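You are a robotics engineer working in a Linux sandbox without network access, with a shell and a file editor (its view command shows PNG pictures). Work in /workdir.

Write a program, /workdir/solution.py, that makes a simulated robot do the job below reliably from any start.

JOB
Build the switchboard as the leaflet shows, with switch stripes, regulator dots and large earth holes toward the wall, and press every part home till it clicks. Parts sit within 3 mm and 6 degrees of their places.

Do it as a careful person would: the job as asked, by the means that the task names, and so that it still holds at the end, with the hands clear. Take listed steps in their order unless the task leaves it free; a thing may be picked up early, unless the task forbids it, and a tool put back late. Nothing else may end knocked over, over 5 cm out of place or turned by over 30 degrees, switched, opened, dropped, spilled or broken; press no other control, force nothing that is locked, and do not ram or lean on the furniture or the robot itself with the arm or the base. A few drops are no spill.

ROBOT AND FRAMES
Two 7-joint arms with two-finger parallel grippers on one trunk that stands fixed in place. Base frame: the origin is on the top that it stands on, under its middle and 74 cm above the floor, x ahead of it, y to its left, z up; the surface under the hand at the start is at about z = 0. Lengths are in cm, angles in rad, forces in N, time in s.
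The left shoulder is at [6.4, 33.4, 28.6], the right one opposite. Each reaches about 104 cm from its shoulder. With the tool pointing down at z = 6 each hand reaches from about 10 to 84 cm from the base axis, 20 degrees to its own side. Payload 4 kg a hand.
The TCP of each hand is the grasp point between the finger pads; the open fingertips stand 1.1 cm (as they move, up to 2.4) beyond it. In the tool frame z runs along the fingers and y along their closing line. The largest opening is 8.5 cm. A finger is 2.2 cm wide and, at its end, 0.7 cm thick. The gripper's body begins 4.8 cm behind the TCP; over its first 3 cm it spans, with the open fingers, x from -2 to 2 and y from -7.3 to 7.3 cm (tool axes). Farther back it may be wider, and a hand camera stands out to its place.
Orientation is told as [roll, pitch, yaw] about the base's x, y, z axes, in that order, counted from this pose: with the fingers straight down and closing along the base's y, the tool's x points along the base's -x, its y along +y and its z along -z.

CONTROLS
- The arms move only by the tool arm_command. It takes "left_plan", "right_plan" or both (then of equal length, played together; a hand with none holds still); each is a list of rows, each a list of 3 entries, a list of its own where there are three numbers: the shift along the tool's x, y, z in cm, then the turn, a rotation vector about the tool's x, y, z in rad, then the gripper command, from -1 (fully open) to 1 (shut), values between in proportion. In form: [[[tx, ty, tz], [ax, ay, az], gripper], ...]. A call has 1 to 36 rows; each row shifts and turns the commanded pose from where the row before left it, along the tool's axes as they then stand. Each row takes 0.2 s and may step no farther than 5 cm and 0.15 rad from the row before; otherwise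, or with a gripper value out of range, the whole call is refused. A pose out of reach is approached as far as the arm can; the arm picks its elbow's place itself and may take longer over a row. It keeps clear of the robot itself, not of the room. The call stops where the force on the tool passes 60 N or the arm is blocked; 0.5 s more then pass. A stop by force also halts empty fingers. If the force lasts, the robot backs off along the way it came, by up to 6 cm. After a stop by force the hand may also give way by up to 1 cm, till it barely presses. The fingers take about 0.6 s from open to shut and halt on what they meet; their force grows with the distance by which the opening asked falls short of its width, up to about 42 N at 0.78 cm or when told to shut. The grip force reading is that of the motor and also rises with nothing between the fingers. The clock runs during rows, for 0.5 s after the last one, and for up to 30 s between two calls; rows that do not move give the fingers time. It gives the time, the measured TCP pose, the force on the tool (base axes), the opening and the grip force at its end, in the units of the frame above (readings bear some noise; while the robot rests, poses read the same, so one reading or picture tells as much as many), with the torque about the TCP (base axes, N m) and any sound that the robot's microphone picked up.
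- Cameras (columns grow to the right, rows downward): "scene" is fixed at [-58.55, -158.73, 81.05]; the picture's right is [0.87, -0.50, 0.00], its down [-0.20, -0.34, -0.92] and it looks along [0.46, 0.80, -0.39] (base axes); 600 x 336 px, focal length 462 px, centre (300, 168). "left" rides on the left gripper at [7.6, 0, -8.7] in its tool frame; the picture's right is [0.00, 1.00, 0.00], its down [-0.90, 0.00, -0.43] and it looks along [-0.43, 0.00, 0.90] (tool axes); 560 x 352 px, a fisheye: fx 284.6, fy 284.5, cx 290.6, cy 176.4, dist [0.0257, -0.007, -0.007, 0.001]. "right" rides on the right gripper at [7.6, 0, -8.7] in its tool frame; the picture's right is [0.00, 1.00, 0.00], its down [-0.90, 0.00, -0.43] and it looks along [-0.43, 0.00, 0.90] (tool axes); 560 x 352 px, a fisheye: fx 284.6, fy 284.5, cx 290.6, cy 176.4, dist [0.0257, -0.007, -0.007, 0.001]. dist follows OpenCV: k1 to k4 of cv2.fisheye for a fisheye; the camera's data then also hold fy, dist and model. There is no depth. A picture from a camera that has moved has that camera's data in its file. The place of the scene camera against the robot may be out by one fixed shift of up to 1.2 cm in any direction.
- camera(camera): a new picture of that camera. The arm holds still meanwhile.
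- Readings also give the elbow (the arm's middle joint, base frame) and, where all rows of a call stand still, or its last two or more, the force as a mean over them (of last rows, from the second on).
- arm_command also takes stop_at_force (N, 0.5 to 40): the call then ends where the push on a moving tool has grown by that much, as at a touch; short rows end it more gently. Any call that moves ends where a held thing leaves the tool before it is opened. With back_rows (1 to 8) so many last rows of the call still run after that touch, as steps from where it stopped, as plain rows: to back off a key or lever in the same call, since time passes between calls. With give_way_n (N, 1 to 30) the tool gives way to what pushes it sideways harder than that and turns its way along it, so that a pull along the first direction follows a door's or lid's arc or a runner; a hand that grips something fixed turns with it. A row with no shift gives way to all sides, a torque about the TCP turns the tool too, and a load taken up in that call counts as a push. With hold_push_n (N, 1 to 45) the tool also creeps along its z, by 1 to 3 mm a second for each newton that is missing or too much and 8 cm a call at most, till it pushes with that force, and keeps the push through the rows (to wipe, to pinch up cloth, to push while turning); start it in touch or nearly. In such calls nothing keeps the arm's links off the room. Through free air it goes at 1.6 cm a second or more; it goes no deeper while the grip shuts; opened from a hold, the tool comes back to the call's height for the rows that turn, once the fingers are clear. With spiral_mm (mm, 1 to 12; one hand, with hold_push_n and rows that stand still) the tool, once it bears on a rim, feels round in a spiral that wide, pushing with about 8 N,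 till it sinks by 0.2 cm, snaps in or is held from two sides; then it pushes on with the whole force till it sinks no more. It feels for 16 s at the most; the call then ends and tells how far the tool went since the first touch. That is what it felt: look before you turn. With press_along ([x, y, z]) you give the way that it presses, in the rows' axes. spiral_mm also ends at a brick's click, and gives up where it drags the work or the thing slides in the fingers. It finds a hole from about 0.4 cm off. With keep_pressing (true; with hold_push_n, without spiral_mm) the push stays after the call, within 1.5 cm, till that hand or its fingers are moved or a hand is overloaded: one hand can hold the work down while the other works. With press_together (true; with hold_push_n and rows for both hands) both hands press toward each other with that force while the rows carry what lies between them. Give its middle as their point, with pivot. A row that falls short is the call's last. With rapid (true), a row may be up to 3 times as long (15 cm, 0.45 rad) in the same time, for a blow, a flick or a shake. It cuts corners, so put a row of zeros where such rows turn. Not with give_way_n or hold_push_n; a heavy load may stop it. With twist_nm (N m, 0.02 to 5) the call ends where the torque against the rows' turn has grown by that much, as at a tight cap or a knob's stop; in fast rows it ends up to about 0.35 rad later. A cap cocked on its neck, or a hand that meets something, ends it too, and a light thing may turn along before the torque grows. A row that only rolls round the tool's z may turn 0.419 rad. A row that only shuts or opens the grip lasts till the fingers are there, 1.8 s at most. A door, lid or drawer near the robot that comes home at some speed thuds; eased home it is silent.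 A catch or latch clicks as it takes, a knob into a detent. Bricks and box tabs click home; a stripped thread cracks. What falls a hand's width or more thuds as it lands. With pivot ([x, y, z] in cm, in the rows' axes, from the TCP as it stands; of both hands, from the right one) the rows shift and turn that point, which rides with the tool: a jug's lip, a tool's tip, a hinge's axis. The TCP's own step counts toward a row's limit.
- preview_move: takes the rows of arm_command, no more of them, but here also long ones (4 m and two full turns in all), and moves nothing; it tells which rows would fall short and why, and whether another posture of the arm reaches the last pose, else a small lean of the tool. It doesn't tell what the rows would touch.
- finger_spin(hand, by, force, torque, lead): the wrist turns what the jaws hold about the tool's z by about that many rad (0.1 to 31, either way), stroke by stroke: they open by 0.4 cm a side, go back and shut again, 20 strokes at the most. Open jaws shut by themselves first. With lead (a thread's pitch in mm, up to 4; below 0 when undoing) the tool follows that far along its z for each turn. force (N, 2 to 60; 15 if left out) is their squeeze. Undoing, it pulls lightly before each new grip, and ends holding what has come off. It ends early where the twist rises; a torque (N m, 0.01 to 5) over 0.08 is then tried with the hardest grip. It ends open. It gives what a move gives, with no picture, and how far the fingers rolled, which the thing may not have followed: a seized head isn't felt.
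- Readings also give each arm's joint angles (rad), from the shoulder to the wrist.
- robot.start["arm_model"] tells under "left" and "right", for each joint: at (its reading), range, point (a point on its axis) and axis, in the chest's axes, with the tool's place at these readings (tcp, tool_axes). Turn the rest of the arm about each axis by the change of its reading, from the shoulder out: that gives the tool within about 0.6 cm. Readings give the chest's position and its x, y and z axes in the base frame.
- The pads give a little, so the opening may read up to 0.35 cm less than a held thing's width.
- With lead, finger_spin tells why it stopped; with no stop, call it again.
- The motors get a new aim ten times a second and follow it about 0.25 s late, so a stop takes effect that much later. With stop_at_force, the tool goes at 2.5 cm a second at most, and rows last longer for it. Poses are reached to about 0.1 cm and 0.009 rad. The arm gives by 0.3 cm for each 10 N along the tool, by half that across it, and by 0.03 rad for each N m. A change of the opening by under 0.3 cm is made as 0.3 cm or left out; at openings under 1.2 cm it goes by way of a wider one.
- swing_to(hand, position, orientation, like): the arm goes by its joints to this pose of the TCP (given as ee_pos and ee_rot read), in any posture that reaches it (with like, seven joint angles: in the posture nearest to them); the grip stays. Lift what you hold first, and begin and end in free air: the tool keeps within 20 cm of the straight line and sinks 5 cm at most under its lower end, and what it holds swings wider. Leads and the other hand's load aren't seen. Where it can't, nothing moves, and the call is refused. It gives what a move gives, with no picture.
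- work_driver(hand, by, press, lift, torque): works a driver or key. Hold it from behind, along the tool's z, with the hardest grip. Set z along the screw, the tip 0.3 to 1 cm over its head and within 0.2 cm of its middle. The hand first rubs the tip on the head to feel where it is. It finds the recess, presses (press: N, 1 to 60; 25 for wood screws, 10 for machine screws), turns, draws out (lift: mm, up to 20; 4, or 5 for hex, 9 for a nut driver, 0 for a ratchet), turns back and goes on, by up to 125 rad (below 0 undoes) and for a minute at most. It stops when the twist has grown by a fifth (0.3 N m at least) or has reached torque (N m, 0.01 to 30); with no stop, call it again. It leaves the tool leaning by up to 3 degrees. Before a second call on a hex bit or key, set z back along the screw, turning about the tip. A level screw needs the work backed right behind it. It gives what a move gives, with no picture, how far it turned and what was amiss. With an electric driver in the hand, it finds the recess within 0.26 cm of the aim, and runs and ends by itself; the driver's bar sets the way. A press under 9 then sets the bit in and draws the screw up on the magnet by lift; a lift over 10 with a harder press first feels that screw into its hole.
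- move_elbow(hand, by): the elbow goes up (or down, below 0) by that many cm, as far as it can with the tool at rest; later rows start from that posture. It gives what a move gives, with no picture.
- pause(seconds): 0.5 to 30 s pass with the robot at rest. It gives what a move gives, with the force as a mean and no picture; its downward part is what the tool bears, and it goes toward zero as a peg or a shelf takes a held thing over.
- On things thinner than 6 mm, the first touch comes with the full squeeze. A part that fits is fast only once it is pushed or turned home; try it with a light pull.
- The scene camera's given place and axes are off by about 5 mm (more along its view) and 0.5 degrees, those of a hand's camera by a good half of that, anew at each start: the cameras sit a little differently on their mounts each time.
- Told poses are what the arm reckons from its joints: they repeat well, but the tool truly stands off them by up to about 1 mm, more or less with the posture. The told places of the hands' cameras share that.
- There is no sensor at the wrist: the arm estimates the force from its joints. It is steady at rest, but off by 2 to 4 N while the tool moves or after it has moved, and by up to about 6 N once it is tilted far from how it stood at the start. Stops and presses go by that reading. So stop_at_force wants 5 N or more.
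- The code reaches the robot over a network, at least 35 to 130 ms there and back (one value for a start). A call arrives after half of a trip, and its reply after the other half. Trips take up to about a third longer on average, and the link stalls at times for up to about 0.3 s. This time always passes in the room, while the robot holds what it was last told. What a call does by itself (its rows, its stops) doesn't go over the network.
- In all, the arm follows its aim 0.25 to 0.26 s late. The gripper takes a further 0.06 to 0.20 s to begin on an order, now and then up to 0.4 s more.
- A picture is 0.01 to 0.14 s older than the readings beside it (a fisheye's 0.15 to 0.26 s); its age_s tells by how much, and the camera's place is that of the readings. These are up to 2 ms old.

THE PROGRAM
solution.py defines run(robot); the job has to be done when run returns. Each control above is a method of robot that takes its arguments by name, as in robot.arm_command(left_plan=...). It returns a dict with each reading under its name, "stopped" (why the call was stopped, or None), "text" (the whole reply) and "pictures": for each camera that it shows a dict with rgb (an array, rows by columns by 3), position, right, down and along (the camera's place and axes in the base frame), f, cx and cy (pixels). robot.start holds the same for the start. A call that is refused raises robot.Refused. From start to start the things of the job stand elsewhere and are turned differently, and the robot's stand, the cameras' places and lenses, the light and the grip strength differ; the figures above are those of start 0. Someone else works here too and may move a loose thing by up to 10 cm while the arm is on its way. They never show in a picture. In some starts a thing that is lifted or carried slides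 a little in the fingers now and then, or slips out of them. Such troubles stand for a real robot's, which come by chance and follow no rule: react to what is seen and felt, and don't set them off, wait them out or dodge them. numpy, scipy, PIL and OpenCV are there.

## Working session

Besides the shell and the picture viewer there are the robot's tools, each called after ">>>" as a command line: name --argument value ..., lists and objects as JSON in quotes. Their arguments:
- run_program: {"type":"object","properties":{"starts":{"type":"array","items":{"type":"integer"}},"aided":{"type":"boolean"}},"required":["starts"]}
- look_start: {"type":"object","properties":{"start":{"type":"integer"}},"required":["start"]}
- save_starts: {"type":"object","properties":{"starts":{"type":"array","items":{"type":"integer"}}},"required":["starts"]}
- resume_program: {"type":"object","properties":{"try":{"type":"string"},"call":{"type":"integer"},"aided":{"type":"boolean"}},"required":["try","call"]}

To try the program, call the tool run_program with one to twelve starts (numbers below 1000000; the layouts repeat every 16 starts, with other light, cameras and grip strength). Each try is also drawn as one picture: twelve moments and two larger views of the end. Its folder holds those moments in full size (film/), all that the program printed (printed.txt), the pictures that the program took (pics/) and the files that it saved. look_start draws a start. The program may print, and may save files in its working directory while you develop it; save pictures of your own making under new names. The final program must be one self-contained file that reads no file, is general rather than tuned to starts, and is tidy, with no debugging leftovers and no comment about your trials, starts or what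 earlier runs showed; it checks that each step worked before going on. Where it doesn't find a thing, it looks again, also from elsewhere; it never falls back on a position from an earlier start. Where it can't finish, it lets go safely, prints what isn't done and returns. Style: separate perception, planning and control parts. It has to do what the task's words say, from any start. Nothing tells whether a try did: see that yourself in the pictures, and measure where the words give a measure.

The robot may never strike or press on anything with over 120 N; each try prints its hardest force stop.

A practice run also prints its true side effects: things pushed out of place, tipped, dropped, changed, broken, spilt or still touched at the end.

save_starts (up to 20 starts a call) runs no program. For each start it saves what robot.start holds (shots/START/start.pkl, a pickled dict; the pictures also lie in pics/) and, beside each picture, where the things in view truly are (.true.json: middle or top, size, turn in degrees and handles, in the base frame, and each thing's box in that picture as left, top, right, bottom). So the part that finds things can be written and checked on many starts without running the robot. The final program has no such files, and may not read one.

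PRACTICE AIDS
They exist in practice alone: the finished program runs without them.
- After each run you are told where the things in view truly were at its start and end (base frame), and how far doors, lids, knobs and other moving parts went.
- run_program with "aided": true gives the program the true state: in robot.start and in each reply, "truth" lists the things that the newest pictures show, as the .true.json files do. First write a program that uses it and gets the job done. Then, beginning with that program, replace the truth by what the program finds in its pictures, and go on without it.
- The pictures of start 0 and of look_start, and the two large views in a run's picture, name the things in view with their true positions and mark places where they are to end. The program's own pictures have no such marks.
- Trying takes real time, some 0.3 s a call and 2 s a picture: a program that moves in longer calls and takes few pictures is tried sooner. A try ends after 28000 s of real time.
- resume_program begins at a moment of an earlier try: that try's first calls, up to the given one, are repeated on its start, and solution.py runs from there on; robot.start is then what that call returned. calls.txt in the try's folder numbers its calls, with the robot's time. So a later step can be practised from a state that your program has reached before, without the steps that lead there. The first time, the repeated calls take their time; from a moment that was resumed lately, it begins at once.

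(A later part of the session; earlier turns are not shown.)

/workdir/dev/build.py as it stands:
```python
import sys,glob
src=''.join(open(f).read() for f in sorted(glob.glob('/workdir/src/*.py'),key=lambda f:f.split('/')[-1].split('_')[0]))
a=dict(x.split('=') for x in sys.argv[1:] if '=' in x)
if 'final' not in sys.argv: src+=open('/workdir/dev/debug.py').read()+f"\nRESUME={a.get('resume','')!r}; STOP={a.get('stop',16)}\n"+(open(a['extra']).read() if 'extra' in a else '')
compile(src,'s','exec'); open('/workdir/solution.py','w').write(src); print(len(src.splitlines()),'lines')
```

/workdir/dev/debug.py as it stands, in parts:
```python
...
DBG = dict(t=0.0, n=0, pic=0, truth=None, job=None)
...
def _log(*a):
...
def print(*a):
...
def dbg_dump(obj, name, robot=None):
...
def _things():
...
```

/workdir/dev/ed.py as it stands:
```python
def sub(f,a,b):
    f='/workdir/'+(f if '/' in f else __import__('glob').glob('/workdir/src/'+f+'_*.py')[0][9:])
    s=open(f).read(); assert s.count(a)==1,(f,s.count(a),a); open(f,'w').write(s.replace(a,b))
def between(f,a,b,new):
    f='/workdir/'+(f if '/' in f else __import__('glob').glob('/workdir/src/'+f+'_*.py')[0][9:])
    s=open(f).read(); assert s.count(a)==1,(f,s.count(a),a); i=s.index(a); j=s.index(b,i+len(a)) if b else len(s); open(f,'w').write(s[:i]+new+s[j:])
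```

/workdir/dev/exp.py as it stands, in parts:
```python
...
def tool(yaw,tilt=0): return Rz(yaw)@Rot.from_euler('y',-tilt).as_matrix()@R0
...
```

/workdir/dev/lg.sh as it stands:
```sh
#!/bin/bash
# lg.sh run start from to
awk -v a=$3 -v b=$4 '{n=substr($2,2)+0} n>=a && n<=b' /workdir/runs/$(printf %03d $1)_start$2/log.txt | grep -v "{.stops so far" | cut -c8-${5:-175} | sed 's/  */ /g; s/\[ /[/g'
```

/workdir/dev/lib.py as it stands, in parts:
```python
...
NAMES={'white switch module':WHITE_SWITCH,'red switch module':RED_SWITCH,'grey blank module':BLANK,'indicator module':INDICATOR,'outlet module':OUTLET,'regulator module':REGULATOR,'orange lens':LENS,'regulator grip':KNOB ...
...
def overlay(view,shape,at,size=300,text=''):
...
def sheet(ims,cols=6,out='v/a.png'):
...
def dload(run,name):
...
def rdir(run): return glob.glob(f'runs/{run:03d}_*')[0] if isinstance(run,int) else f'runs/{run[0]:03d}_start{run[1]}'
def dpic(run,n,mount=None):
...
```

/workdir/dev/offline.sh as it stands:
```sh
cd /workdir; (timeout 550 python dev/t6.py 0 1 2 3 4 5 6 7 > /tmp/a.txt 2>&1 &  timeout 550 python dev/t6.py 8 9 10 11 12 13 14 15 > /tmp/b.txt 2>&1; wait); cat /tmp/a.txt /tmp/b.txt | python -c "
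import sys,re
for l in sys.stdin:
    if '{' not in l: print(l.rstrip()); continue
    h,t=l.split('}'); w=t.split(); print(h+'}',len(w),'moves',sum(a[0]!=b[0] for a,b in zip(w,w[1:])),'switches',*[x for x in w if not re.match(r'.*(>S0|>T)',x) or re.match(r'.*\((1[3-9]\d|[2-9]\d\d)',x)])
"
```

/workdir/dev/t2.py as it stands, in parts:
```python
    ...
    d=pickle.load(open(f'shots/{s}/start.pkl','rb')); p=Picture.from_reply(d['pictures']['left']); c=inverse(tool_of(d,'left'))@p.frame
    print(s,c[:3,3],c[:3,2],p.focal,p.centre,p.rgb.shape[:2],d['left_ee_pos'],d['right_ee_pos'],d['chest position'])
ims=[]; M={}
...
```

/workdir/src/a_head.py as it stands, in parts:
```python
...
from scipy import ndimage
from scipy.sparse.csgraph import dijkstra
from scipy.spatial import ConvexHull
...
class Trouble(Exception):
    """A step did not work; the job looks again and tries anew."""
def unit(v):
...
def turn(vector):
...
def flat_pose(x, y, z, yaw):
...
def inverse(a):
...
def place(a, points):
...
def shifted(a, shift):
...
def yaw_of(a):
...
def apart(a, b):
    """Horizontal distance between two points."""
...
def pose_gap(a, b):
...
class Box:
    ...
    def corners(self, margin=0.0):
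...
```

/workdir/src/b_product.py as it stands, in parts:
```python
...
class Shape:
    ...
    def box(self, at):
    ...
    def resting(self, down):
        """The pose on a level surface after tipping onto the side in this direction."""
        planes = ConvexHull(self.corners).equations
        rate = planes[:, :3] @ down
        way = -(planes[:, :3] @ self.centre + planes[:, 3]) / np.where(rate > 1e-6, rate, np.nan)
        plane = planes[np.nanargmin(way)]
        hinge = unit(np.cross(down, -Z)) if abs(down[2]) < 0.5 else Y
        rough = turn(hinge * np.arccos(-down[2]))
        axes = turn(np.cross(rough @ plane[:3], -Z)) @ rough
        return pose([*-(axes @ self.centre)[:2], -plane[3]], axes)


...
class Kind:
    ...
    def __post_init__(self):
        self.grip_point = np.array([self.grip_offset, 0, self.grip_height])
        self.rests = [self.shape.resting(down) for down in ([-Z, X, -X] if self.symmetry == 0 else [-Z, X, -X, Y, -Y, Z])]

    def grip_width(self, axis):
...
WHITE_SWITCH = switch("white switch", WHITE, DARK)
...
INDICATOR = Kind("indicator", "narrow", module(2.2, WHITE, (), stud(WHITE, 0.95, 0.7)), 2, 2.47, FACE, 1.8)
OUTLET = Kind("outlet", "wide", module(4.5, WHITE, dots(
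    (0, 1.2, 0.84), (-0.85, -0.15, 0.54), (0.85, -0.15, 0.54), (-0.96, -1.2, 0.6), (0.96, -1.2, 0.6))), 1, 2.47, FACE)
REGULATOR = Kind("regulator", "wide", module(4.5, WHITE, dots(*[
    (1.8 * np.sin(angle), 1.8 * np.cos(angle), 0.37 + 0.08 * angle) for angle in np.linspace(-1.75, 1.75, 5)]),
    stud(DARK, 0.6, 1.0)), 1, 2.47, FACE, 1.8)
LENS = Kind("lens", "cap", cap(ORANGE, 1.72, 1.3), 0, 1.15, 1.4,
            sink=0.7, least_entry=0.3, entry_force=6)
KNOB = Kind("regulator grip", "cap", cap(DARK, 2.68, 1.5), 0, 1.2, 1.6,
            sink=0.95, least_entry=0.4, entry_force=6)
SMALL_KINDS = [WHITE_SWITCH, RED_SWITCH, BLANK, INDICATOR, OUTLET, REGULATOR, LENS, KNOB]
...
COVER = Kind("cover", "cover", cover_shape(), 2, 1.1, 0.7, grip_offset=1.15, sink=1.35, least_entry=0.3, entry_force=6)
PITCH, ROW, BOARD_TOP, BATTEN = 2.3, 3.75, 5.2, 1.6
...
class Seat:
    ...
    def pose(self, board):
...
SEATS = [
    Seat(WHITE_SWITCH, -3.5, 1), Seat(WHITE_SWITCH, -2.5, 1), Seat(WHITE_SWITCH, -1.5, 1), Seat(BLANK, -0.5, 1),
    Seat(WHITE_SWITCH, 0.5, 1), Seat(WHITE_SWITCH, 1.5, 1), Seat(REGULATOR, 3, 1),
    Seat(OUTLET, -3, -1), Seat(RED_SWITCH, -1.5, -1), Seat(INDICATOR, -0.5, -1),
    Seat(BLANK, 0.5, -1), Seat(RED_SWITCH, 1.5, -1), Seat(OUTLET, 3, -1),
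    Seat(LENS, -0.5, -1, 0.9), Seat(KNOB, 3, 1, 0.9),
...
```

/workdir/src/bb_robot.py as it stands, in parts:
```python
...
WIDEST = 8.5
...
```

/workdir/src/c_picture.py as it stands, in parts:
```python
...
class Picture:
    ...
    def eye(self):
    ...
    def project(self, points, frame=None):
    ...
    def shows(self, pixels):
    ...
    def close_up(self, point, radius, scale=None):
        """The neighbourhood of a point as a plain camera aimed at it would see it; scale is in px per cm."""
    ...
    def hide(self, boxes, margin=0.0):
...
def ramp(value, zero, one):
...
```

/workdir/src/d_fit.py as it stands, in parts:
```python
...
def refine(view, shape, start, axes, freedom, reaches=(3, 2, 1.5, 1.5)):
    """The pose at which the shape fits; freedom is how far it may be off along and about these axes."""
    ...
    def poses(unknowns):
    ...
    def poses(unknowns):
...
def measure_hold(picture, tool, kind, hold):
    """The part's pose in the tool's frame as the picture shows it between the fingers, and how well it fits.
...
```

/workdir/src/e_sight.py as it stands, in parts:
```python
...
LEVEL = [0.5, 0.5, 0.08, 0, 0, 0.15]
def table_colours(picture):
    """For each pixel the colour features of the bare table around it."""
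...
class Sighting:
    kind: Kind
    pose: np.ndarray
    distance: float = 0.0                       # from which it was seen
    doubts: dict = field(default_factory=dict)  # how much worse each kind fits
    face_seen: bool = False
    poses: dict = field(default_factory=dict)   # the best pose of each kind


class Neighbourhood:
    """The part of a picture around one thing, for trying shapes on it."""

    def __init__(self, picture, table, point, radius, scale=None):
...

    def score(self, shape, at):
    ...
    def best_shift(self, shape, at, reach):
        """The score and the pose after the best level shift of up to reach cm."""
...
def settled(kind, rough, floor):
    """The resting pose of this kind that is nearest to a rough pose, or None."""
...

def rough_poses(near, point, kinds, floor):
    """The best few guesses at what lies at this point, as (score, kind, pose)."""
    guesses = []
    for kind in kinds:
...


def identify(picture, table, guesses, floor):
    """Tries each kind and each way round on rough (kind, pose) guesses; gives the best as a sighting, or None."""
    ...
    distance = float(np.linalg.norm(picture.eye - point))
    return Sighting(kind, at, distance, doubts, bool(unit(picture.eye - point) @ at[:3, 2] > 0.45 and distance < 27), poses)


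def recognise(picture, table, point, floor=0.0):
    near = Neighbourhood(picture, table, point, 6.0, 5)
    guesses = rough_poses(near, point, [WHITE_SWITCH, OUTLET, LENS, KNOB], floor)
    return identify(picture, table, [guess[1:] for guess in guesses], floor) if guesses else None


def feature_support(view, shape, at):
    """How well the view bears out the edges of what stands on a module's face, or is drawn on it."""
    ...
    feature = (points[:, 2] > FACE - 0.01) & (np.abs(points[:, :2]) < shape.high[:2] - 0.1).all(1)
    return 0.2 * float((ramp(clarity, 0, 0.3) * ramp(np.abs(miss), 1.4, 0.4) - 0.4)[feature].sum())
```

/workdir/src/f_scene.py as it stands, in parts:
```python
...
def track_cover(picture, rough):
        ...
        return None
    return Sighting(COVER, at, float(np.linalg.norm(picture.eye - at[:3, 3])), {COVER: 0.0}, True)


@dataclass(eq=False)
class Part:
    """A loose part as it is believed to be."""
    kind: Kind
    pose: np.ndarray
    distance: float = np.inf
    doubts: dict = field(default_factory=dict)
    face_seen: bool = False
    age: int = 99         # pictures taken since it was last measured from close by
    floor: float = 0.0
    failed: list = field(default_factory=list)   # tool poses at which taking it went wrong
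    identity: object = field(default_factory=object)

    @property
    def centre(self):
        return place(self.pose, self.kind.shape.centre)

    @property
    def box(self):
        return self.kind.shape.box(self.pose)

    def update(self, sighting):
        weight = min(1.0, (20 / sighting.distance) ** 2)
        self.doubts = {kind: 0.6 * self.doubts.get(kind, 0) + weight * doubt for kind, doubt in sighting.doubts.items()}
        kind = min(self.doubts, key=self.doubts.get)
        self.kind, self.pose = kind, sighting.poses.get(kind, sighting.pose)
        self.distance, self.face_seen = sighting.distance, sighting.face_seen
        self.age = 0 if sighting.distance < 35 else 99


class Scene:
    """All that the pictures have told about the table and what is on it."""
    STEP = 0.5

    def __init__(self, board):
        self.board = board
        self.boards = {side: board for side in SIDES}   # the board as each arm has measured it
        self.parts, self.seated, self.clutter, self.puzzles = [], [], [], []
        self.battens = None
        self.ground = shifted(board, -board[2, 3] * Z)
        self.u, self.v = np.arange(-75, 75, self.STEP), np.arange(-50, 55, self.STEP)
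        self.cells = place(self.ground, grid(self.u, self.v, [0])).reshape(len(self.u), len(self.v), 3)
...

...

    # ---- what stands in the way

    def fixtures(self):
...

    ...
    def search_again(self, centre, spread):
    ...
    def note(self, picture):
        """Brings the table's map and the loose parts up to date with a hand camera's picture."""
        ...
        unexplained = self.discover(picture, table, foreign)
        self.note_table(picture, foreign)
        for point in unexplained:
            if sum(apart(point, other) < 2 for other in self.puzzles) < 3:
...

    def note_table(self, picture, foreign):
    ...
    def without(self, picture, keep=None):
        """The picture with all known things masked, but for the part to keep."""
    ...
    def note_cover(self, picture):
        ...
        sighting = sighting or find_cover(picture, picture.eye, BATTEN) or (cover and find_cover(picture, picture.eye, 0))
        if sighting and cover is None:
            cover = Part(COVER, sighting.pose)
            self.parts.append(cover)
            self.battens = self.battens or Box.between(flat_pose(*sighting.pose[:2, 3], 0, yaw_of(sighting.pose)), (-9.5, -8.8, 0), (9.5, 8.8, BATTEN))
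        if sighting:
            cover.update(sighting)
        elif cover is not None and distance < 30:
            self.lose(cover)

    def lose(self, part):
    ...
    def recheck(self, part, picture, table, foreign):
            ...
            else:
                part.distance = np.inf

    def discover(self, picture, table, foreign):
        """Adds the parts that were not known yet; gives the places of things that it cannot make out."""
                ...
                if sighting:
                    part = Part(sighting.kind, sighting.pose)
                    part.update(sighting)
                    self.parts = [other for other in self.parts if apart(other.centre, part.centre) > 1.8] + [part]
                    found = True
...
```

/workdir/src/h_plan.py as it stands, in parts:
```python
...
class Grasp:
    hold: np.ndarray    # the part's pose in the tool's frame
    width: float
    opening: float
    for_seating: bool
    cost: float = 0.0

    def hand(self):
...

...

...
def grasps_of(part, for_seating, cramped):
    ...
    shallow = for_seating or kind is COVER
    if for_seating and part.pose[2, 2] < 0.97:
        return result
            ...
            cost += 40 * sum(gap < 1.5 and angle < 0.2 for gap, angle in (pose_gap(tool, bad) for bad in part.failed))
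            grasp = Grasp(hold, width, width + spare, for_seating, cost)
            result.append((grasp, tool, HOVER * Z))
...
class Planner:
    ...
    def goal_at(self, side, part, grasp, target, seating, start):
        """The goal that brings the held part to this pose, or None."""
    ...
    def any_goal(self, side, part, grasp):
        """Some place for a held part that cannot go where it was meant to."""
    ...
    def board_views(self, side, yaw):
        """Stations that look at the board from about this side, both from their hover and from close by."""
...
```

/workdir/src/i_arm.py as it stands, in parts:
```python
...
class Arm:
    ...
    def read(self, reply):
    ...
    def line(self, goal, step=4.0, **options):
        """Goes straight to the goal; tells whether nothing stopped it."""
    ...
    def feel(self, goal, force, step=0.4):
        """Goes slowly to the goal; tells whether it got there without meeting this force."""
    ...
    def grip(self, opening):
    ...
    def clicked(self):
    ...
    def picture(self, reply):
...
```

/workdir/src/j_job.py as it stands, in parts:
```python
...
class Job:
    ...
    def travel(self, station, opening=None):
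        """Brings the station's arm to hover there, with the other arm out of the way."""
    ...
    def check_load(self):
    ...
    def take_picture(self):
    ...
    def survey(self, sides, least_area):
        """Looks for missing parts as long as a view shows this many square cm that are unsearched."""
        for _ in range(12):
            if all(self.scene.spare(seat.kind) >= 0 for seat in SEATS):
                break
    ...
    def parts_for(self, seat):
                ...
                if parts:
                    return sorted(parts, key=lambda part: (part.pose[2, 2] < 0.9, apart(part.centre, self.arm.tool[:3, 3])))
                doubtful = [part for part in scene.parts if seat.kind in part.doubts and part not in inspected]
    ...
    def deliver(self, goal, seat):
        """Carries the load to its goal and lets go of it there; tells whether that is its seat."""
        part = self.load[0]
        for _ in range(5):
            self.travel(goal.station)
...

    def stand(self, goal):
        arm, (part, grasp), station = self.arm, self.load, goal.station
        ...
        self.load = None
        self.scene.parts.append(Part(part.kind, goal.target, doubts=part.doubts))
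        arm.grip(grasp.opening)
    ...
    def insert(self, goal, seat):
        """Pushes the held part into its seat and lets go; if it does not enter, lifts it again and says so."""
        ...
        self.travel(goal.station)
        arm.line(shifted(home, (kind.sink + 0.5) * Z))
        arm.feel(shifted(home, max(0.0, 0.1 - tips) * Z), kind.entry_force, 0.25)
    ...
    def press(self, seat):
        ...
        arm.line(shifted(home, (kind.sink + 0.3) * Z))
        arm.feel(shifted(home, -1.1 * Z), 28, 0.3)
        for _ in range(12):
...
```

```bash
cd /workdir && cat > dev/ident.py <<'EOF'
exec(open('/workdir/dev/lib.py').read())
R=[]
for run in [(16,int(s)) for s in sys.argv[1:]]:
  job=dload(run,sorted(glob.glob(rdir(run)+'/s0*.pkl'))[0][-9:-4])[0]; sc=job.scene
  for f in sorted(glob.glob(rdir(run)+'/p0*.pkl')):
    n=int(f[-8:-4]); p,d=dpic(run,n)
    if d['load'] or n<50 or n>800: continue
    sc.parts=d['parts']; sc.seated=d['seated']; table=table_colours(p)
    for q in d['parts']:
      t=min(d['truth'],key=lambda t:apart(t['centre'],q.centre),default=None); dist=np.linalg.norm(p.eye-q.centre)
      if t is None or apart(t['centre'],q.centre)>1 or q.kind.family not in('narrow','wide') or dist>45 or t['name'] not in NAMES or (dist>27 and n%3): continue
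      al=sc.without(p,q)
      if al.shows(p.project(q.box.corners())).mean()<.8: continue
      near=Neighbourhood(al,table,q.centre,4.6); F=[]
      for k in SMALL_KINDS:
        if k.family==q.kind.family:
          for qu in range(0,4,2 if k.family=='narrow' else 1):
            at=settled(k,q.pose@flat_pose(0,0,0,qu*np.pi/2),0); at=refine(near.view,k.shape,at,np.eye(3),LEVEL,(3,2,1.5)); F.append((k is NAMES[t['name']],near.score(k.shape,at),feature_support(near.view,k.shape,at)))
      R.append((run,n,t['name'],t['tilt'],dist,unit(p.eye-q.centre)@q.pose[:3,2],np.array(F,float)))
pickle.dump(R,open(f'/tmp/id{sys.argv[1]}.pkl','wb'))
EOF
(python dev/ident.py 0 1 7 & python dev/ident.py 3 4 2; wait); cat > /tmp/v.py <<'EOF'
import pickle,numpy as np
np.set_printoptions(precision=1,suppress=True,linewidth=170)
R=pickle.load(open('/tmp/id0.pkl','rb'))+pickle.load(open('/tmp/id3.pkl','rb'))
for name,sel in dict(upnear=lambda r:r[3]<10 and r[4]<27,upfar=lambda r:r[3]<10 and r[4]>=27,lynearface=lambda r:10<r[3]<120 and r[4]<27 and r[5]>.3,lynear=lambda r:10<r[3]<120 and r[4]<27 and r[5]<=.3,lyfar=lambda r:10<r[3]<120 and r[4]>=27).items():
  S=[r for r in R if sel(r)]; print(name,len(S))
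  for w in (1,2,3,5):
    m=np.array([(lambda s:s[F[:,0]==1].max()-s[F[:,0]==0].max())(F[:,1]+w*F[:,2]) for F in [r[6] for r in S]])
    print('  ',w,'wrong',(m<0).sum(),np.percentile(m,[0,2,10,50]))
EOF
python /tmp/v.py
```

```text
upnear 92
   1 wrong 2 [-6.3  2.6  6.7 16.8]
   2 wrong 1 [-8.   4.6 10.5 22.7]
   3 wrong 1 [-9.3  5.9 14.  28.2]
   5 wrong 1 [-10.3   8.7  18.1  37.3]
upfar 96
   1 wrong 0 [ 4.2  8.3 17.4 21.4]
   2 wrong 0 [ 7.3 12.6 30.6 35.7]
   3 wrong 0 [10.3 15.2 43.3 49.4]
   5 wrong 0 [16.3 19.  69.  78. ]
lynearface 91
   1 wrong 3 [-34.9  -0.7   4.1   9.3]
   2 wrong 1 [-36.    0.4   4.7  14. ]
   3 wrong 3 [-37.1  -1.4   4.2  19.1]
   5 wrong 4 [-39.2  -5.    4.5  25.1]
lynear 76
   1 wrong 4 [-5.3 -1.9  0.7  5.4]
   2 wrong 3 [-6.9 -2.   0.7  5.5]
   3 wrong 3 [-8.5 -2.   0.7  5.8]
   5 wrong 3 [-11.7  -2.1   0.9   5.9]
lyfar 139
   1 wrong 5 [-2.7 -0.9  1.1  6.3]
   2 wrong 5 [-2.7 -1.2  1.2  7.4]
   3 wrong 5 [-2.7 -0.5  1.3  8.3]
   5 wrong 7 [-3.6 -0.6  1.3  9.4]
```

```bash
cd /workdir && cat > /tmp/v.py <<'EOF'
exec(open('/workdir/dev/lib.py').read())
R=pickle.load(open('/tmp/id0.pkl','rb'))+pickle.load(open('/tmp/id3.pkl','rb')); ims=[]
for r in R:
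    F=r[6]; s=F[:,1]+2.5*F[:,2]; m=s[F[:,0]==1].max()-s[F[:,0]==0].max()
    if (r[3]<10 and r[4]<27 and m<6) or m<-8:
        p,d=dpic(r[0],r[1]); t=min([t for t in d['truth'] if t['name']==r[2]],key=lambda t:abs(np.linalg.norm(p.eye-t['centre'])-r[4])); q=min(d['parts'],key=lambda q:apart(q.centre,t['centre']))
        print(r[:4],round(m,1),q.kind.name,q.pose[2,2].round(1)); ims.append(overlay(p.close_up(q.centre,4.6,24),q.kind.shape,q.pose,260,str(r[:2])))
sheet(ims,4)
EOF
python /tmp/v.py| sed 's/np.float[0-9]*//g; s/array//g'
```

```text
((16, 1), 53, 'outlet module', 0) -8.8 outlet 1.0
((16, 1), 573, 'grey blank module', 0) 1.4 blank 1.0
((16, 7), 60, 'grey blank module', 86) -36.6 blank 0.1
((16, 4), 239, 'white switch module', 175) -29.4 blank -1.0
((16, 4), 477, 'white switch module', 175) -11.9 blank -1.0
((16, 4), 576, 'white switch module', 175) -11.2 blank -1.0
((16, 4), 582, 'white switch module', 175) -8.1 blank -1.0
```

View /workdir/v/a.png

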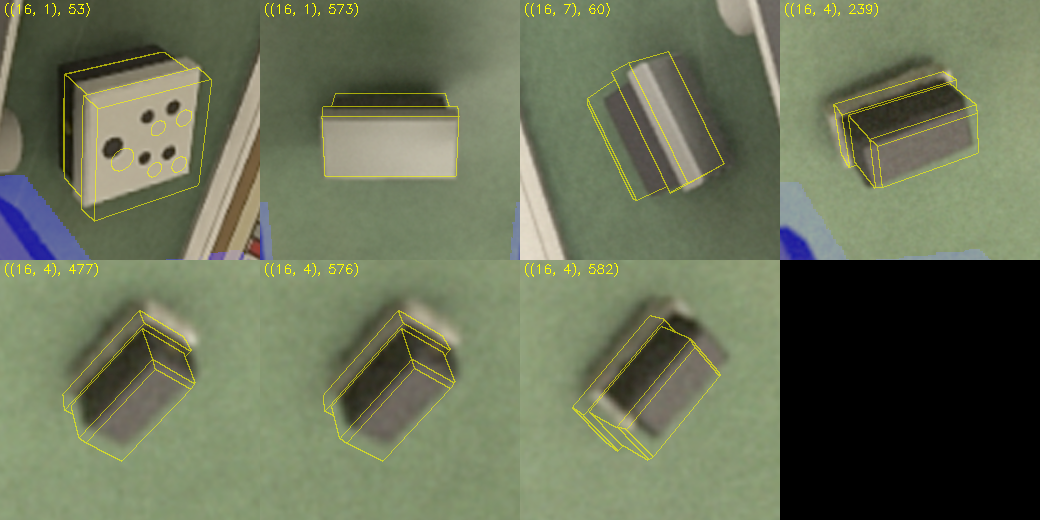

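```bash
cd /workdir && bash dev/lg.sh 16 3 280 296 200; bash dev/lg.sh 16 7 640 830 140 | grep -v "hold fit"
```

```text
#282 feel 20.0 ok left [0.08 -0. 0.29] push 5.8
#289 ~ arm_command {'stopped': 'stopped in row 12 (right hand): the force on the tool passed its limit at 60 N (the readings are from after the stop); the commanded pose is now the m', 'heard
#289 feel 28 STOP left [-0.03 0.15 1.1 ] push 1.3
#293 seated fit 0.58 off [0.01 0.03 0.04] rot [0.1 -1. -0. ] | true grey blank d=[-0.02 0.08 0.05] yaw -45.0 tilt 0
#293 === seat 4 white switch
#293 survey 13 parts; spare {'blank': -1, 'indicator': 2} clutter []
#643 feel 28 STOP left [0.08 -0.04 1.21] push 3.6
#645 push 15.9 z 8.6
#646 push 22.9 z 8.59
#647 push 30.1 z 8.58
#648 ~ arm_command {'heard': 'snap'}
#648 push 35.0 z 8.46
#652 seated fit 0.87 off [0.09 0.02 -0.28] rot [0.4 0.6 0.1] | true outlet modu d=[-0.01 -0.02 0.05] yaw -45.0 tilt 0
#652 === seat 13 lens
#657 take r lens at [7.09 12.44 0.69] up 1.00 tilt 0 w 1.6/2.9 cost 22 doubt 0.0 -> seat 0 | true orange lens d=[0.01 -0.04 0.01]
#666 feel 6 STOP left [0. -0.02 0.09] push 1.8
#672 ~ arm_command {'heard': 'snap'}
#672 feel 28 ok left [0.08 0.01 1.05] push 28.3
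#676 seated fit 0.82 off [0.08 0.06 -0.12] rot [-0. -0.5 0. ] | true orange lens d=[0.11 0.02 -0. ] yaw 145.0 tilt 0
#676 === seat 14 regulator grip
#685 take l regulator grip at [10.4 -9.47 0.78] up 1.00 tilt 0 w 2.6/3.9 cost 22 doubt 0.0 -> seat 0 | true regulator g d=[0.1 -0
#697 feel 6 STOP left [-0.03 -0.02 0.6 ] push 1.3
#704 feel 6 STOP left [-0.01 -0.05 0.62] push 1.5
#711 feel 6 STOP left [0.01 -0.01 0.62] push 1.5
#718 feel 6 STOP left [-0. -0.03 0.62] push 2.5
#719 !! Trying again, since the regulator grip does not go into its place.
#725 feel 6 STOP left [-0. -0. 0.41] push 0.8
#727 === seat 14 regulator grip
#731 take l regulator grip at [23.07 -29.97 0.8 ] up 1.00 tilt 0 w 2.6/3.9 cost 5 doubt 0.0 -> seat 0 | true regulator g d=[0.13 
#743 feel 6 STOP left [-0.03 -0.03 0.57] push 1.1
#750 feel 6 STOP left [0.01 -0.01 0.74] push 3.2
#757 feel 6 STOP left [-0.03 -0.01 0.79] push 1.9
#764 feel 6 STOP left [0.03 -0.07 0.82] push 1.1
#765 !! Trying again, since the regulator grip does not go into its place.
#771 feel 6 STOP left [0.01 0.08 0.46] push 2.7
#773 === seat 14 regulator grip
#777 take l regulator grip at [20.23 -26.95 0.78] up 1.00 tilt 0 w 2.6/3.9 cost 6 doubt 0.0 -> seat 0 | true regulator g d=[0.07 
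#786 feel 6 ok left [0.03 -0.05 0.2 ] push 4.5
#793 feel 28 ok left [0.08 -0.08 1.15] push 16.0
#794 push 19.9 z 10.14
#795 push 24.0 z 10.13
#796 ~ arm_command {'heard': 'snap'}
#796 push 27.4 z 10.05
#800 seated fit 0.77 off [-0.01 -0. -0.18] rot [-0.1 0.1 -0.1] | true regulator g d=[0.1 -0.1 0. ] yaw 29.0 tilt 0
#800 === seat 15 cover
#809 take r cover at [61.49 -35.07 1.92] up 1.00 tilt 0 w 2.8/4.1 cost 33 doubt 0.0 -> seat 0 | true switchboard d=[0.11 -0.03 0
#819 feel 6 STOP left [-0.02 -0. 0.7 ] push 2.4
#825 ~ arm_command {'stopped': "stopped in row 10 (right hand): the force on the tool changed by as much as was asked; the commande
#825 feel 28 STOP left [-0.04 -0.02 1.15] push 2.9
#829 seated fit 0.61 off [-0.02 -0.03 0.01] rot [0.1 0.1 0.1] | true switchboard d=[0.06 -0.03 0.05] yaw -45.0 tilt 0
```

```bash
cd /workdir && grep -h -i "hardest" runs/016*/printed.txt | head; cat > /tmp/e.py <<'EOF'
exec(open('/workdir/dev/ed.py').read())
sub('a',"from scipy.sparse","from scipy.optimize import linear_sum_assignment\nfrom scipy.sparse")
sub('b',"""        hinge = unit(np.cross(down, -Z)) if abs(down[2]) < 0.5 else Y
        rough = turn(hinge * np.arccos(-down[2]))
""","""        rough = turn(np.cross(down, -Z) * np.pi / 2 if down[2] == 0 else Y * np.pi * (down[2] > 0))
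""")
sub('b',"""        self.rests = [self.shape.resting(down) for down in ([-Z, X, -X] if self.symmetry == 0 else [-Z, X, -X, Y, -Y, Z])]
""","""        downs = [-Z, X, -X] + [Y, -Y, Z] * (self.symmetry > 0)
        if self.press_opening:   # upside down, it leans on its stud and an edge
            downs += [Z + 0.6 * side for side in [Y, -Y] + [X, -X] * (self.family == "wide")]
        self.rests = [self.shape.resting(down) for down in downs]
""")
between('e',"def rough_poses(","def identify(",'''def rough_poses(near, point, floor):
    """The best few guesses at what lies at this point, as (kind, pose). One kind stands for all of its size."""
    manners = [(kind, rest) for kind in (WHITE_SWITCH, OUTLET, LENS, KNOB) for rest in kind.rests]
    manners += [(kind, rest) for kind in (INDICATOR, REGULATOR) for rest in kind.rests[6:]]
    guesses = []
    for kind, rest in manners:
        level = abs(rest[2, 2]) > 0.97
        if level or min(rest[2, :2]) < -0.25:
            period = {"narrow": np.pi, "wide": np.pi / 2, "cap": 0.1}[kind.family] if level else 2 * np.pi
            tries = [near.best_shift(kind.shape, flat_pose(*point[:2], floor, yaw) @ rest, 2.0)
                     for yaw in np.arange(0, period - 0.01, np.pi / 12)]
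            guesses.append((*max(tries, key=lambda attempt: attempt[0]), kind))
    guesses.sort(key=lambda guess: -guess[0])
    return [(kind, at) for score, at, kind in guesses[:3] if score > 0.75 * guesses[0][0]]


''')
between('e',"def recognise(","def feature_support(",'''def recognise(picture, table, point, floor=0.0):
    guesses = rough_poses(Neighbourhood(picture, table, point, 6.0, 5), point, floor)
    return identify(picture, table, guesses, floor) if guesses else None


''')
sub('e',"return 0.2 * float((ramp(clarity","return 0.6 * float((ramp(clarity")
sub('e',"""    return Sighting(kind, at, distance, doubts, bool(unit(picture.eye - point) @ at[:3, 2] > 0.45 and distance < 27), poses)
""","""    return Sighting(poses, doubts, distance)
""")
between('e',"    kind: Kind\n    pose: np.ndarray\n    distance: float = 0.0","class Neighbourhood",'''    poses: dict       # the best pose of each kind that it might be
    doubts: dict      # how much worse than the best each kind fits
    distance: float   # from which it was seen


''')
sub('f',"return Sighting(COVER, at, float(np.linalg.norm(picture.eye - at[:3, 3])), {COVER: 0.0}, True)","return Sighting({COVER: at}, {COVER: 0.0}, float(np.linalg.norm(picture.eye - at[:3, 3])))")
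between('f',"class Part:","class Scene:",'''class Part:
    """A loose part as it is believed to be."""
    kind: Kind
    pose: np.ndarray
    doubts: dict = field(default_factory=dict)
    poses: dict = field(default_factory=dict)
    distance: float = np.inf
    age: int = 99         # pictures taken since it was last measured from close by
    misses: int = 0       # close views in a row that did not bear it out
    floor: float = 0.0
    failed: list = field(default_factory=list)   # tool poses at which taking it went wrong
    identity: object = field(default_factory=object)

    @staticmethod
    def seen_as(sighting):
        part = Part(None, None)
        part.update(sighting)
        return part

    @property
    def centre(self):
        return place(self.pose, self.kind.shape.centre)

    @property
    def box(self):
        return self.kind.shape.box(self.pose)

    @property
    def upright(self):
        return self.pose[2, 2] > 0.97

    def update(self, sighting):
        weight = min(1.0, (20 / sighting.distance) ** 2)
        self.doubts = {kind: 0.4 * self.doubts.get(kind, 0) + weight * doubt for kind, doubt in sighting.doubts.items()}
        self.poses, self.distance, self.misses = sighting.poses, sighting.distance, 0
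        self.age = 0 if sighting.distance < 35 else 99
        self.become(min(self.doubts, key=self.doubts.get))

    def become(self, kind):
        self.kind, self.pose = kind, self.poses.get(kind, self.pose)

    def doubt(self, kind):
        """How unlikely it is of this kind. The looks count less while its face is not up."""
        return (self.doubts.get(kind, 1e4) - min(self.doubts.values())) * (1 if self.upright else 0.25)


''')
sub('f',"""    # ---- what stands in the way
""",'''    def sort_out(self):
        """Names the parts so that they fit both their looks and the list of what is still needed."""
        wanted = [seat.kind for seat in SEATS if seat not in self.seated]
        costs = [[part.doubt(kind) for kind in wanted] + [5.0] * len(self.parts) for part in self.parts]
        for row, column in zip(*linear_sum_assignment(costs or [[]])):
            part = self.parts[row]
            part.become(wanted[column] if column < len(wanted) else min(part.doubts, key=part.doubts.get))

    # ---- what stands in the way
''')
sub('f',"""        self.note_table(picture, foreign)
        for point""","""        self.sort_out()
        self.note_table(picture, foreign)
        for point""")
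sub('f',"""        if sighting and cover is None:
            cover = Part(COVER, sighting.pose)
            self.parts.append(cover)
            self.battens = self.battens or Box.between(flat_pose(*sighting.pose[:2, 3], 0, yaw_of(sighting.pose)), (-9.5, -8.8, 0), (9.5, 8.8, BATTEN))
        if sighting:
""","""        if sighting and cover is None:
            cover = Part.seen_as(sighting)
            self.parts.append(cover)
            below = flat_pose(*cover.pose[:2, 3], 0, yaw_of(cover.pose))
            self.battens = self.battens or Box.between(below, (-9.5, -8.8, 0), (9.5, 8.8, BATTEN))
        elif sighting:
""")
sub('f',"""            else:
                part.distance = np.inf
""","""            else:
                part.distance, part.misses = np.inf, part.misses + (distance < 30)
                if part.misses >= 4:
                    self.lose(part)
""")
sub('f',"""                    part = Part(sighting.kind, sighting.pose)
                    part.update(sighting)
""","""                    part = Part.seen_as(sighting)
""")
sub('h',"if for_seating and part.pose[2, 2] < 0.97:","if for_seating and not part.upright:")
sub('h',"""    hold: np.ndarray    # the part's pose in the tool's frame
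""","""    hold: np.ndarray    # the part's pose in the tool's frame
    meant: np.ndarray   # the same, as it was planned
""")
sub('h',"Grasp(hold, width, width + spare, for_seating, cost)","Grasp(hold, hold, width, width + spare, cost)")
sub('h',"""    for_seating: bool
    cost: float = 0.0
""","""    cost: float
""")
sub('j',"key=lambda part: (part.pose[2, 2] < 0.9, apart(","key=lambda part: (not part.upright, apart(")
sub('j',"Part(part.kind, goal.target, doubts=part.doubts)","Part(part.kind, goal.target, part.doubts)")
between('j',"        part = self.load[0]\n        for _ in range(5):","    def stand(",'''        part, entries = self.load[0], 0
        for _ in range(5):
            self.travel(goal.station)
            if not self.see_load() and goal.seating:
                raise Trouble(f"the {part.kind.name} does not show between the fingers as it should")
            arm, grasp = self.arm, self.load[1]
            exact = self.planner.goal_at(arm.side, part, grasp, goal.target, goal.seating, arm.joints)
            if exact is None:
                goal = self.planner.any_goal(arm.side, part, grasp)
            elif pose_gap(exact.station.hover, arm.tool)[1] > 0.3:
                goal = exact
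            elif not goal.seating:
                self.stand(exact)
                return False
            elif self.insert(exact, seat):
                return True
            elif (entries := entries + 1) == 2:
                break
        raise Trouble(f"the {part.kind.name} does not go into its place")

    def see_load(self):
        """Measures how the load sits between the fingers; tells whether it showed clearly."""
        (part, grasp), picture, tool = self.load, self.take_picture(), self.arm.tool
        self.check_load()
        hold, fit = measure_hold(picture, tool, part.kind, grasp.meant)
        clear = fit > (0.15 if part.kind.shape.smooth else 0.4)
        if clear:
            self.load = part, replace(grasp, hold=hold)
        picture.hide([part.kind.shape.box(tool @ self.load[1].hold)], 0.4)
        if part.kind is not COVER:
            self.scene.note(picture)
        return clear

''')
sub('j',"arm.line(shifted(home, (kind.sink + 0.5) * Z))","arm.line(shifted(home, (kind.sink + 0.9) * Z))")
sub('j',"arm.feel(shifted(home, -1.1 * Z), 28, 0.3)","arm.feel(shifted(home, -0.7 * Z), 22, 0.25)")
sub('j',"for _ in range(12):\n            if arm.clicked()","for _ in range(14):\n            if arm.clicked()")
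EOF
python /tmp/e.py; grep -n "for_seating\|face_seen" src/*.py | cut -c1-140; cat dev/t6.py | head -40
```

```text
src/h_plan.py:55:def grasps_of(part, for_seating, cramped):
src/h_plan.py:61:    shallow = for_seating or kind is COVER
src/h_plan.py:62:    if for_seating and not part.upright:
src/h_plan.py:67:    frames = [part.pose @ alike for alike in kind.alike()] if for_seating or kind.symmetry == 0 else [part.pose]
src/h_plan.py:143:    def picks(self, part, for_seating, cramped, starts, active):
src/h_plan.py:145:        grasps, found = grasps_of(part, for_seating, cramped), []
exec(open('/workdir/dev/lib.py').read())
from types import SimpleNamespace as NS
LEAF=pickle.load(open('dev/leaflets.pkl','rb'))
boards=pickle.load(open('dev/boards2.pkl','rb'))
def world(s):
    d=pickle.load(open(f'shots/{s}/start.pkl','rb'))
    arms={c:NS(side=c,kinematics=Kinematics(d['arm_model'][c],np.array(d['chest position'])),joints=np.array(d[c+'_joint angles']),opening=8.5) for c in SIDES}
    S=Scene(boards[s]); S.boards={c:S.board for c in SIDES}; S.leaflet=Box(*LEAF[s])
    S.bare[:]=(np.abs(S.u)<74)[:,None]&(S.v>-42)&(S.v<42); S.place_wall()
    for t in truth_of(s):
        if 'cover' in t['name']:
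            P=flat_pose(*t['centre'][:2],1.6,np.radians(t['yaw'])); S.parts.append(Part(COVER,P)); S.battens=Box.between(flat_pose(*P[:2,3],0,yaw_of(P)),(-9.5,-8.8,0),(9.5,8.8,BATTEN))
        else: S.parts.append(Part(*true_pose(t)))
        S.bare[S.parts[-1].box.distance(S.cells+Z)<.5]=False
    S.clutter=[Box.between(S.ground,(-68,28,0),(-48,36,5)),Box.between(S.ground,(53,26,0),(61,34,5))]
    return S,arms
def go(pl,side,q,hand,loaded=False):
    global last; sp=pl.space(side,as_now=True); a=pl.arms[side]; last=(side,a.joints,q,sp.clearance(np.array([a.joints,q]),hand),a.kinematics.forward(np.array([a.joints,q]))[2][:,:3,3],loaded)
    t=time.time(); r=pl.route(side,q,hand,loaded); arm=pl.arms[side]; T=0
    for x in r: T+=swing_time(arm.joints,x); arm.joints=x
    stat['route']+=time.time()-t; stat['swing']+=T; stat['n']+=len(r); return len(r)
def tilt_of(T): return round(np.degrees(np.arctan2(T[2,0],-T[2,2])))
if __name__=='__main__':
  for s in map(int,sys.argv[1:]):
    S,arms=world(s); pl=Planner(S,arms); stat=dict(plan=0,route=0,swing=0,n=0); log=[]
    try:
      go(pl,'right',pl.parked['right'],hand_balls(8.5,8.5)); pl.active='left'
      for seat in SEATS:
        for k in range(5):
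            t=time.time(); c=[p for p in S.parts if p.kind is seat.kind]; c.sort(key=lambda p:(p.pose[2,2]<.9,apart(p.centre,S.board[:3,3])))
            m=pl.next_move(c,seat); p=m.part if m else c[0]
            stat['plan']+=time.time()-t
            if not m: log.append(f'!!{seat.kind.name}@{p.centre.round()}'); S.parts.remove(p); break
            side=m.pick.side
            if side!=pl.active: go(pl,pl.active,pl.parked[pl.active],hand_balls(8.5,0)); pl.active=side
            n=go(pl,side,m.pick.joints,m.grasp.hand()); S.parts.remove(p)
            n2=go(pl,side,m.goal.station.joints,np.r_[m.grasp.hand(),load_balls(p.kind,m.grasp.hold)],True)
            log.append(f"{side[0]}{p.kind.name[:3]}{tilt_of(m.pick.tool)}>{'S' if m.goal.seating else 'T'}{tilt_of(m.goal.station.tool)}({m.cost:.0f})")
            if m.goal.seating: S.seated.append(seat); break
            p.pose=m.goal.target; S.parts.append(p)
```

```bash
cd /workdir && cat > dev/x_drop.py <<'EOF'

_insert = Job.insert
def _drop(job, goal, seat):
    i = SEATS.index(seat); a = job.arm
    key = int(abs(a.robot.start['left_ee_pos'][0] * 100)); rng = np.random.default_rng(key + i)
    if i < 3 + key % 11: return _insert(job, goal, seat)
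    part, grasp = job.load
    off = np.r_[rng.uniform(-5, 5, 2), 1] if rng.random() < 0.25 else np.r_[0, 0, -rng.uniform(0, 2)]
    a.line(shifted(a.aim, off)); a.sounds.clear(); job.load = None; a.grip(grasp.width + 0.8)
    a.line(shifted(a.aim, 3 * Z)); a.grip(WIDEST); job.take_picture()
    home = seat.pose(job.scene.board)
    T = [t for t in _things() if abs(t['size'][0] - part.kind.grip_width(0)) < 0.3 or part.kind is COVER]
    T = [t for t in T if t['centre'][2] > 3 and not any(np.linalg.norm(t['centre'] - place(s.pose(job.scene.board), s.kind.shape.centre)) < 0.4 for s in job.scene.seated)]
    _log('DROP', i, part.kind.name, off, [(t['name'][:8], place(inverse(home), t['centre']).round(1).tolist(), t['tilt'], round(t['yaw'] - np.degrees(yaw_of(home)))) for t in T])
    if T and apart(T[0]['centre'], home[:3, 3]) < 0.4 and T[0]['tilt'] < 8: return True
    dbg_dump((job, DBG['n'], i), f"d{DBG['n']:04d}.pkl")
    if not T:
        job.scene.search_again(a.tool[:3, 3], 10); raise Trouble('dropped to the table')
    for yaw in yaw_of(job.scene.board) + np.arange(4) * np.pi / 2:
        v = job.planner.board_views(a.side, yaw)
        if v: job.travel(v[0], WIDEST); job.take_picture()
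    raise SystemExit
Job.insert = _drop
EOF
python dev/build.py extra=dev/x_drop.py; bash dev/offline.sh 2>&1 | cut -c1-200
```

```text
2327 lines
0 {'plan': 15, 'route': 1, 'swing': 322, 'n': 93} 30 moves 3 switches lwhi-20>T-20(139)
1 {'plan': 26, 'route': 4, 'swing': 382, 'n': 102} 30 moves 3 switches rwhi-10>T-10(143) lred-28>T58(132)
2 {'plan': 14, 'route': 4, 'swing': 342, 'n': 100} 29 moves 4 switches lout-10>S-10(92)
3 {'plan': 16, 'route': 7, 'swing': 364, 'n': 108} 29 moves 3 switches rwhi58>T58(174) rind-20>T-20(150)
4 {'plan': 10, 'route': 2, 'swing': 317, 'n': 94} 28 moves 2 switches
5 {'plan': 10, 'route': 2, 'swing': 345, 'n': 95} 30 moves 2 switches lred20>T20(196)
6 {'plan': 14, 'route': 4, 'swing': 391, 'n': 107} 32 moves 4 switches
7 {'plan': 15, 'route': 2, 'swing': 372, 'n': 97} 29 moves 4 switches rred20>T20(130)
8 {'plan': 15, 'route': 7, 'swing': 395, 'n': 117} 31 moves 6 switches lred35>T35(154)
9 {'plan': 13, 'route': 6, 'swing': 415, 'n': 115} 28 moves 7 switches lwhi-20>T-20(135) lwhi-35>T51(148)
10 {'plan': 22, 'route': 1, 'swing': 340, 'n': 93} 32 moves 1 switches rwhi0>T0(148) rwhi-10>S-10(74) rreg-10>S-10(79) rreg-10>S-10(71) lcov-10>S-10(129)
11 {'plan': 17, 'route': 3, 'swing': 354, 'n': 93} 31 moves 3 switches rred-10>T-10(256) lred-35>T51(175)
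12 {'plan': 16, 'route': 4, 'swing': 360, 'n': 96} 30 moves 3 switches
13 {'plan': 15, 'route': 2, 'swing': 323, 'n': 94} 30 moves 1 switches rwhi-28>T58(131)
14 {'plan': 17, 'route': 3, 'swing': 321, 'n': 90} 29 moves 1 switches rwhi-28>T58(160)
15 {'plan': 11, 'route': 6, 'swing': 365, 'n': 100} 28 moves 3 switches
```

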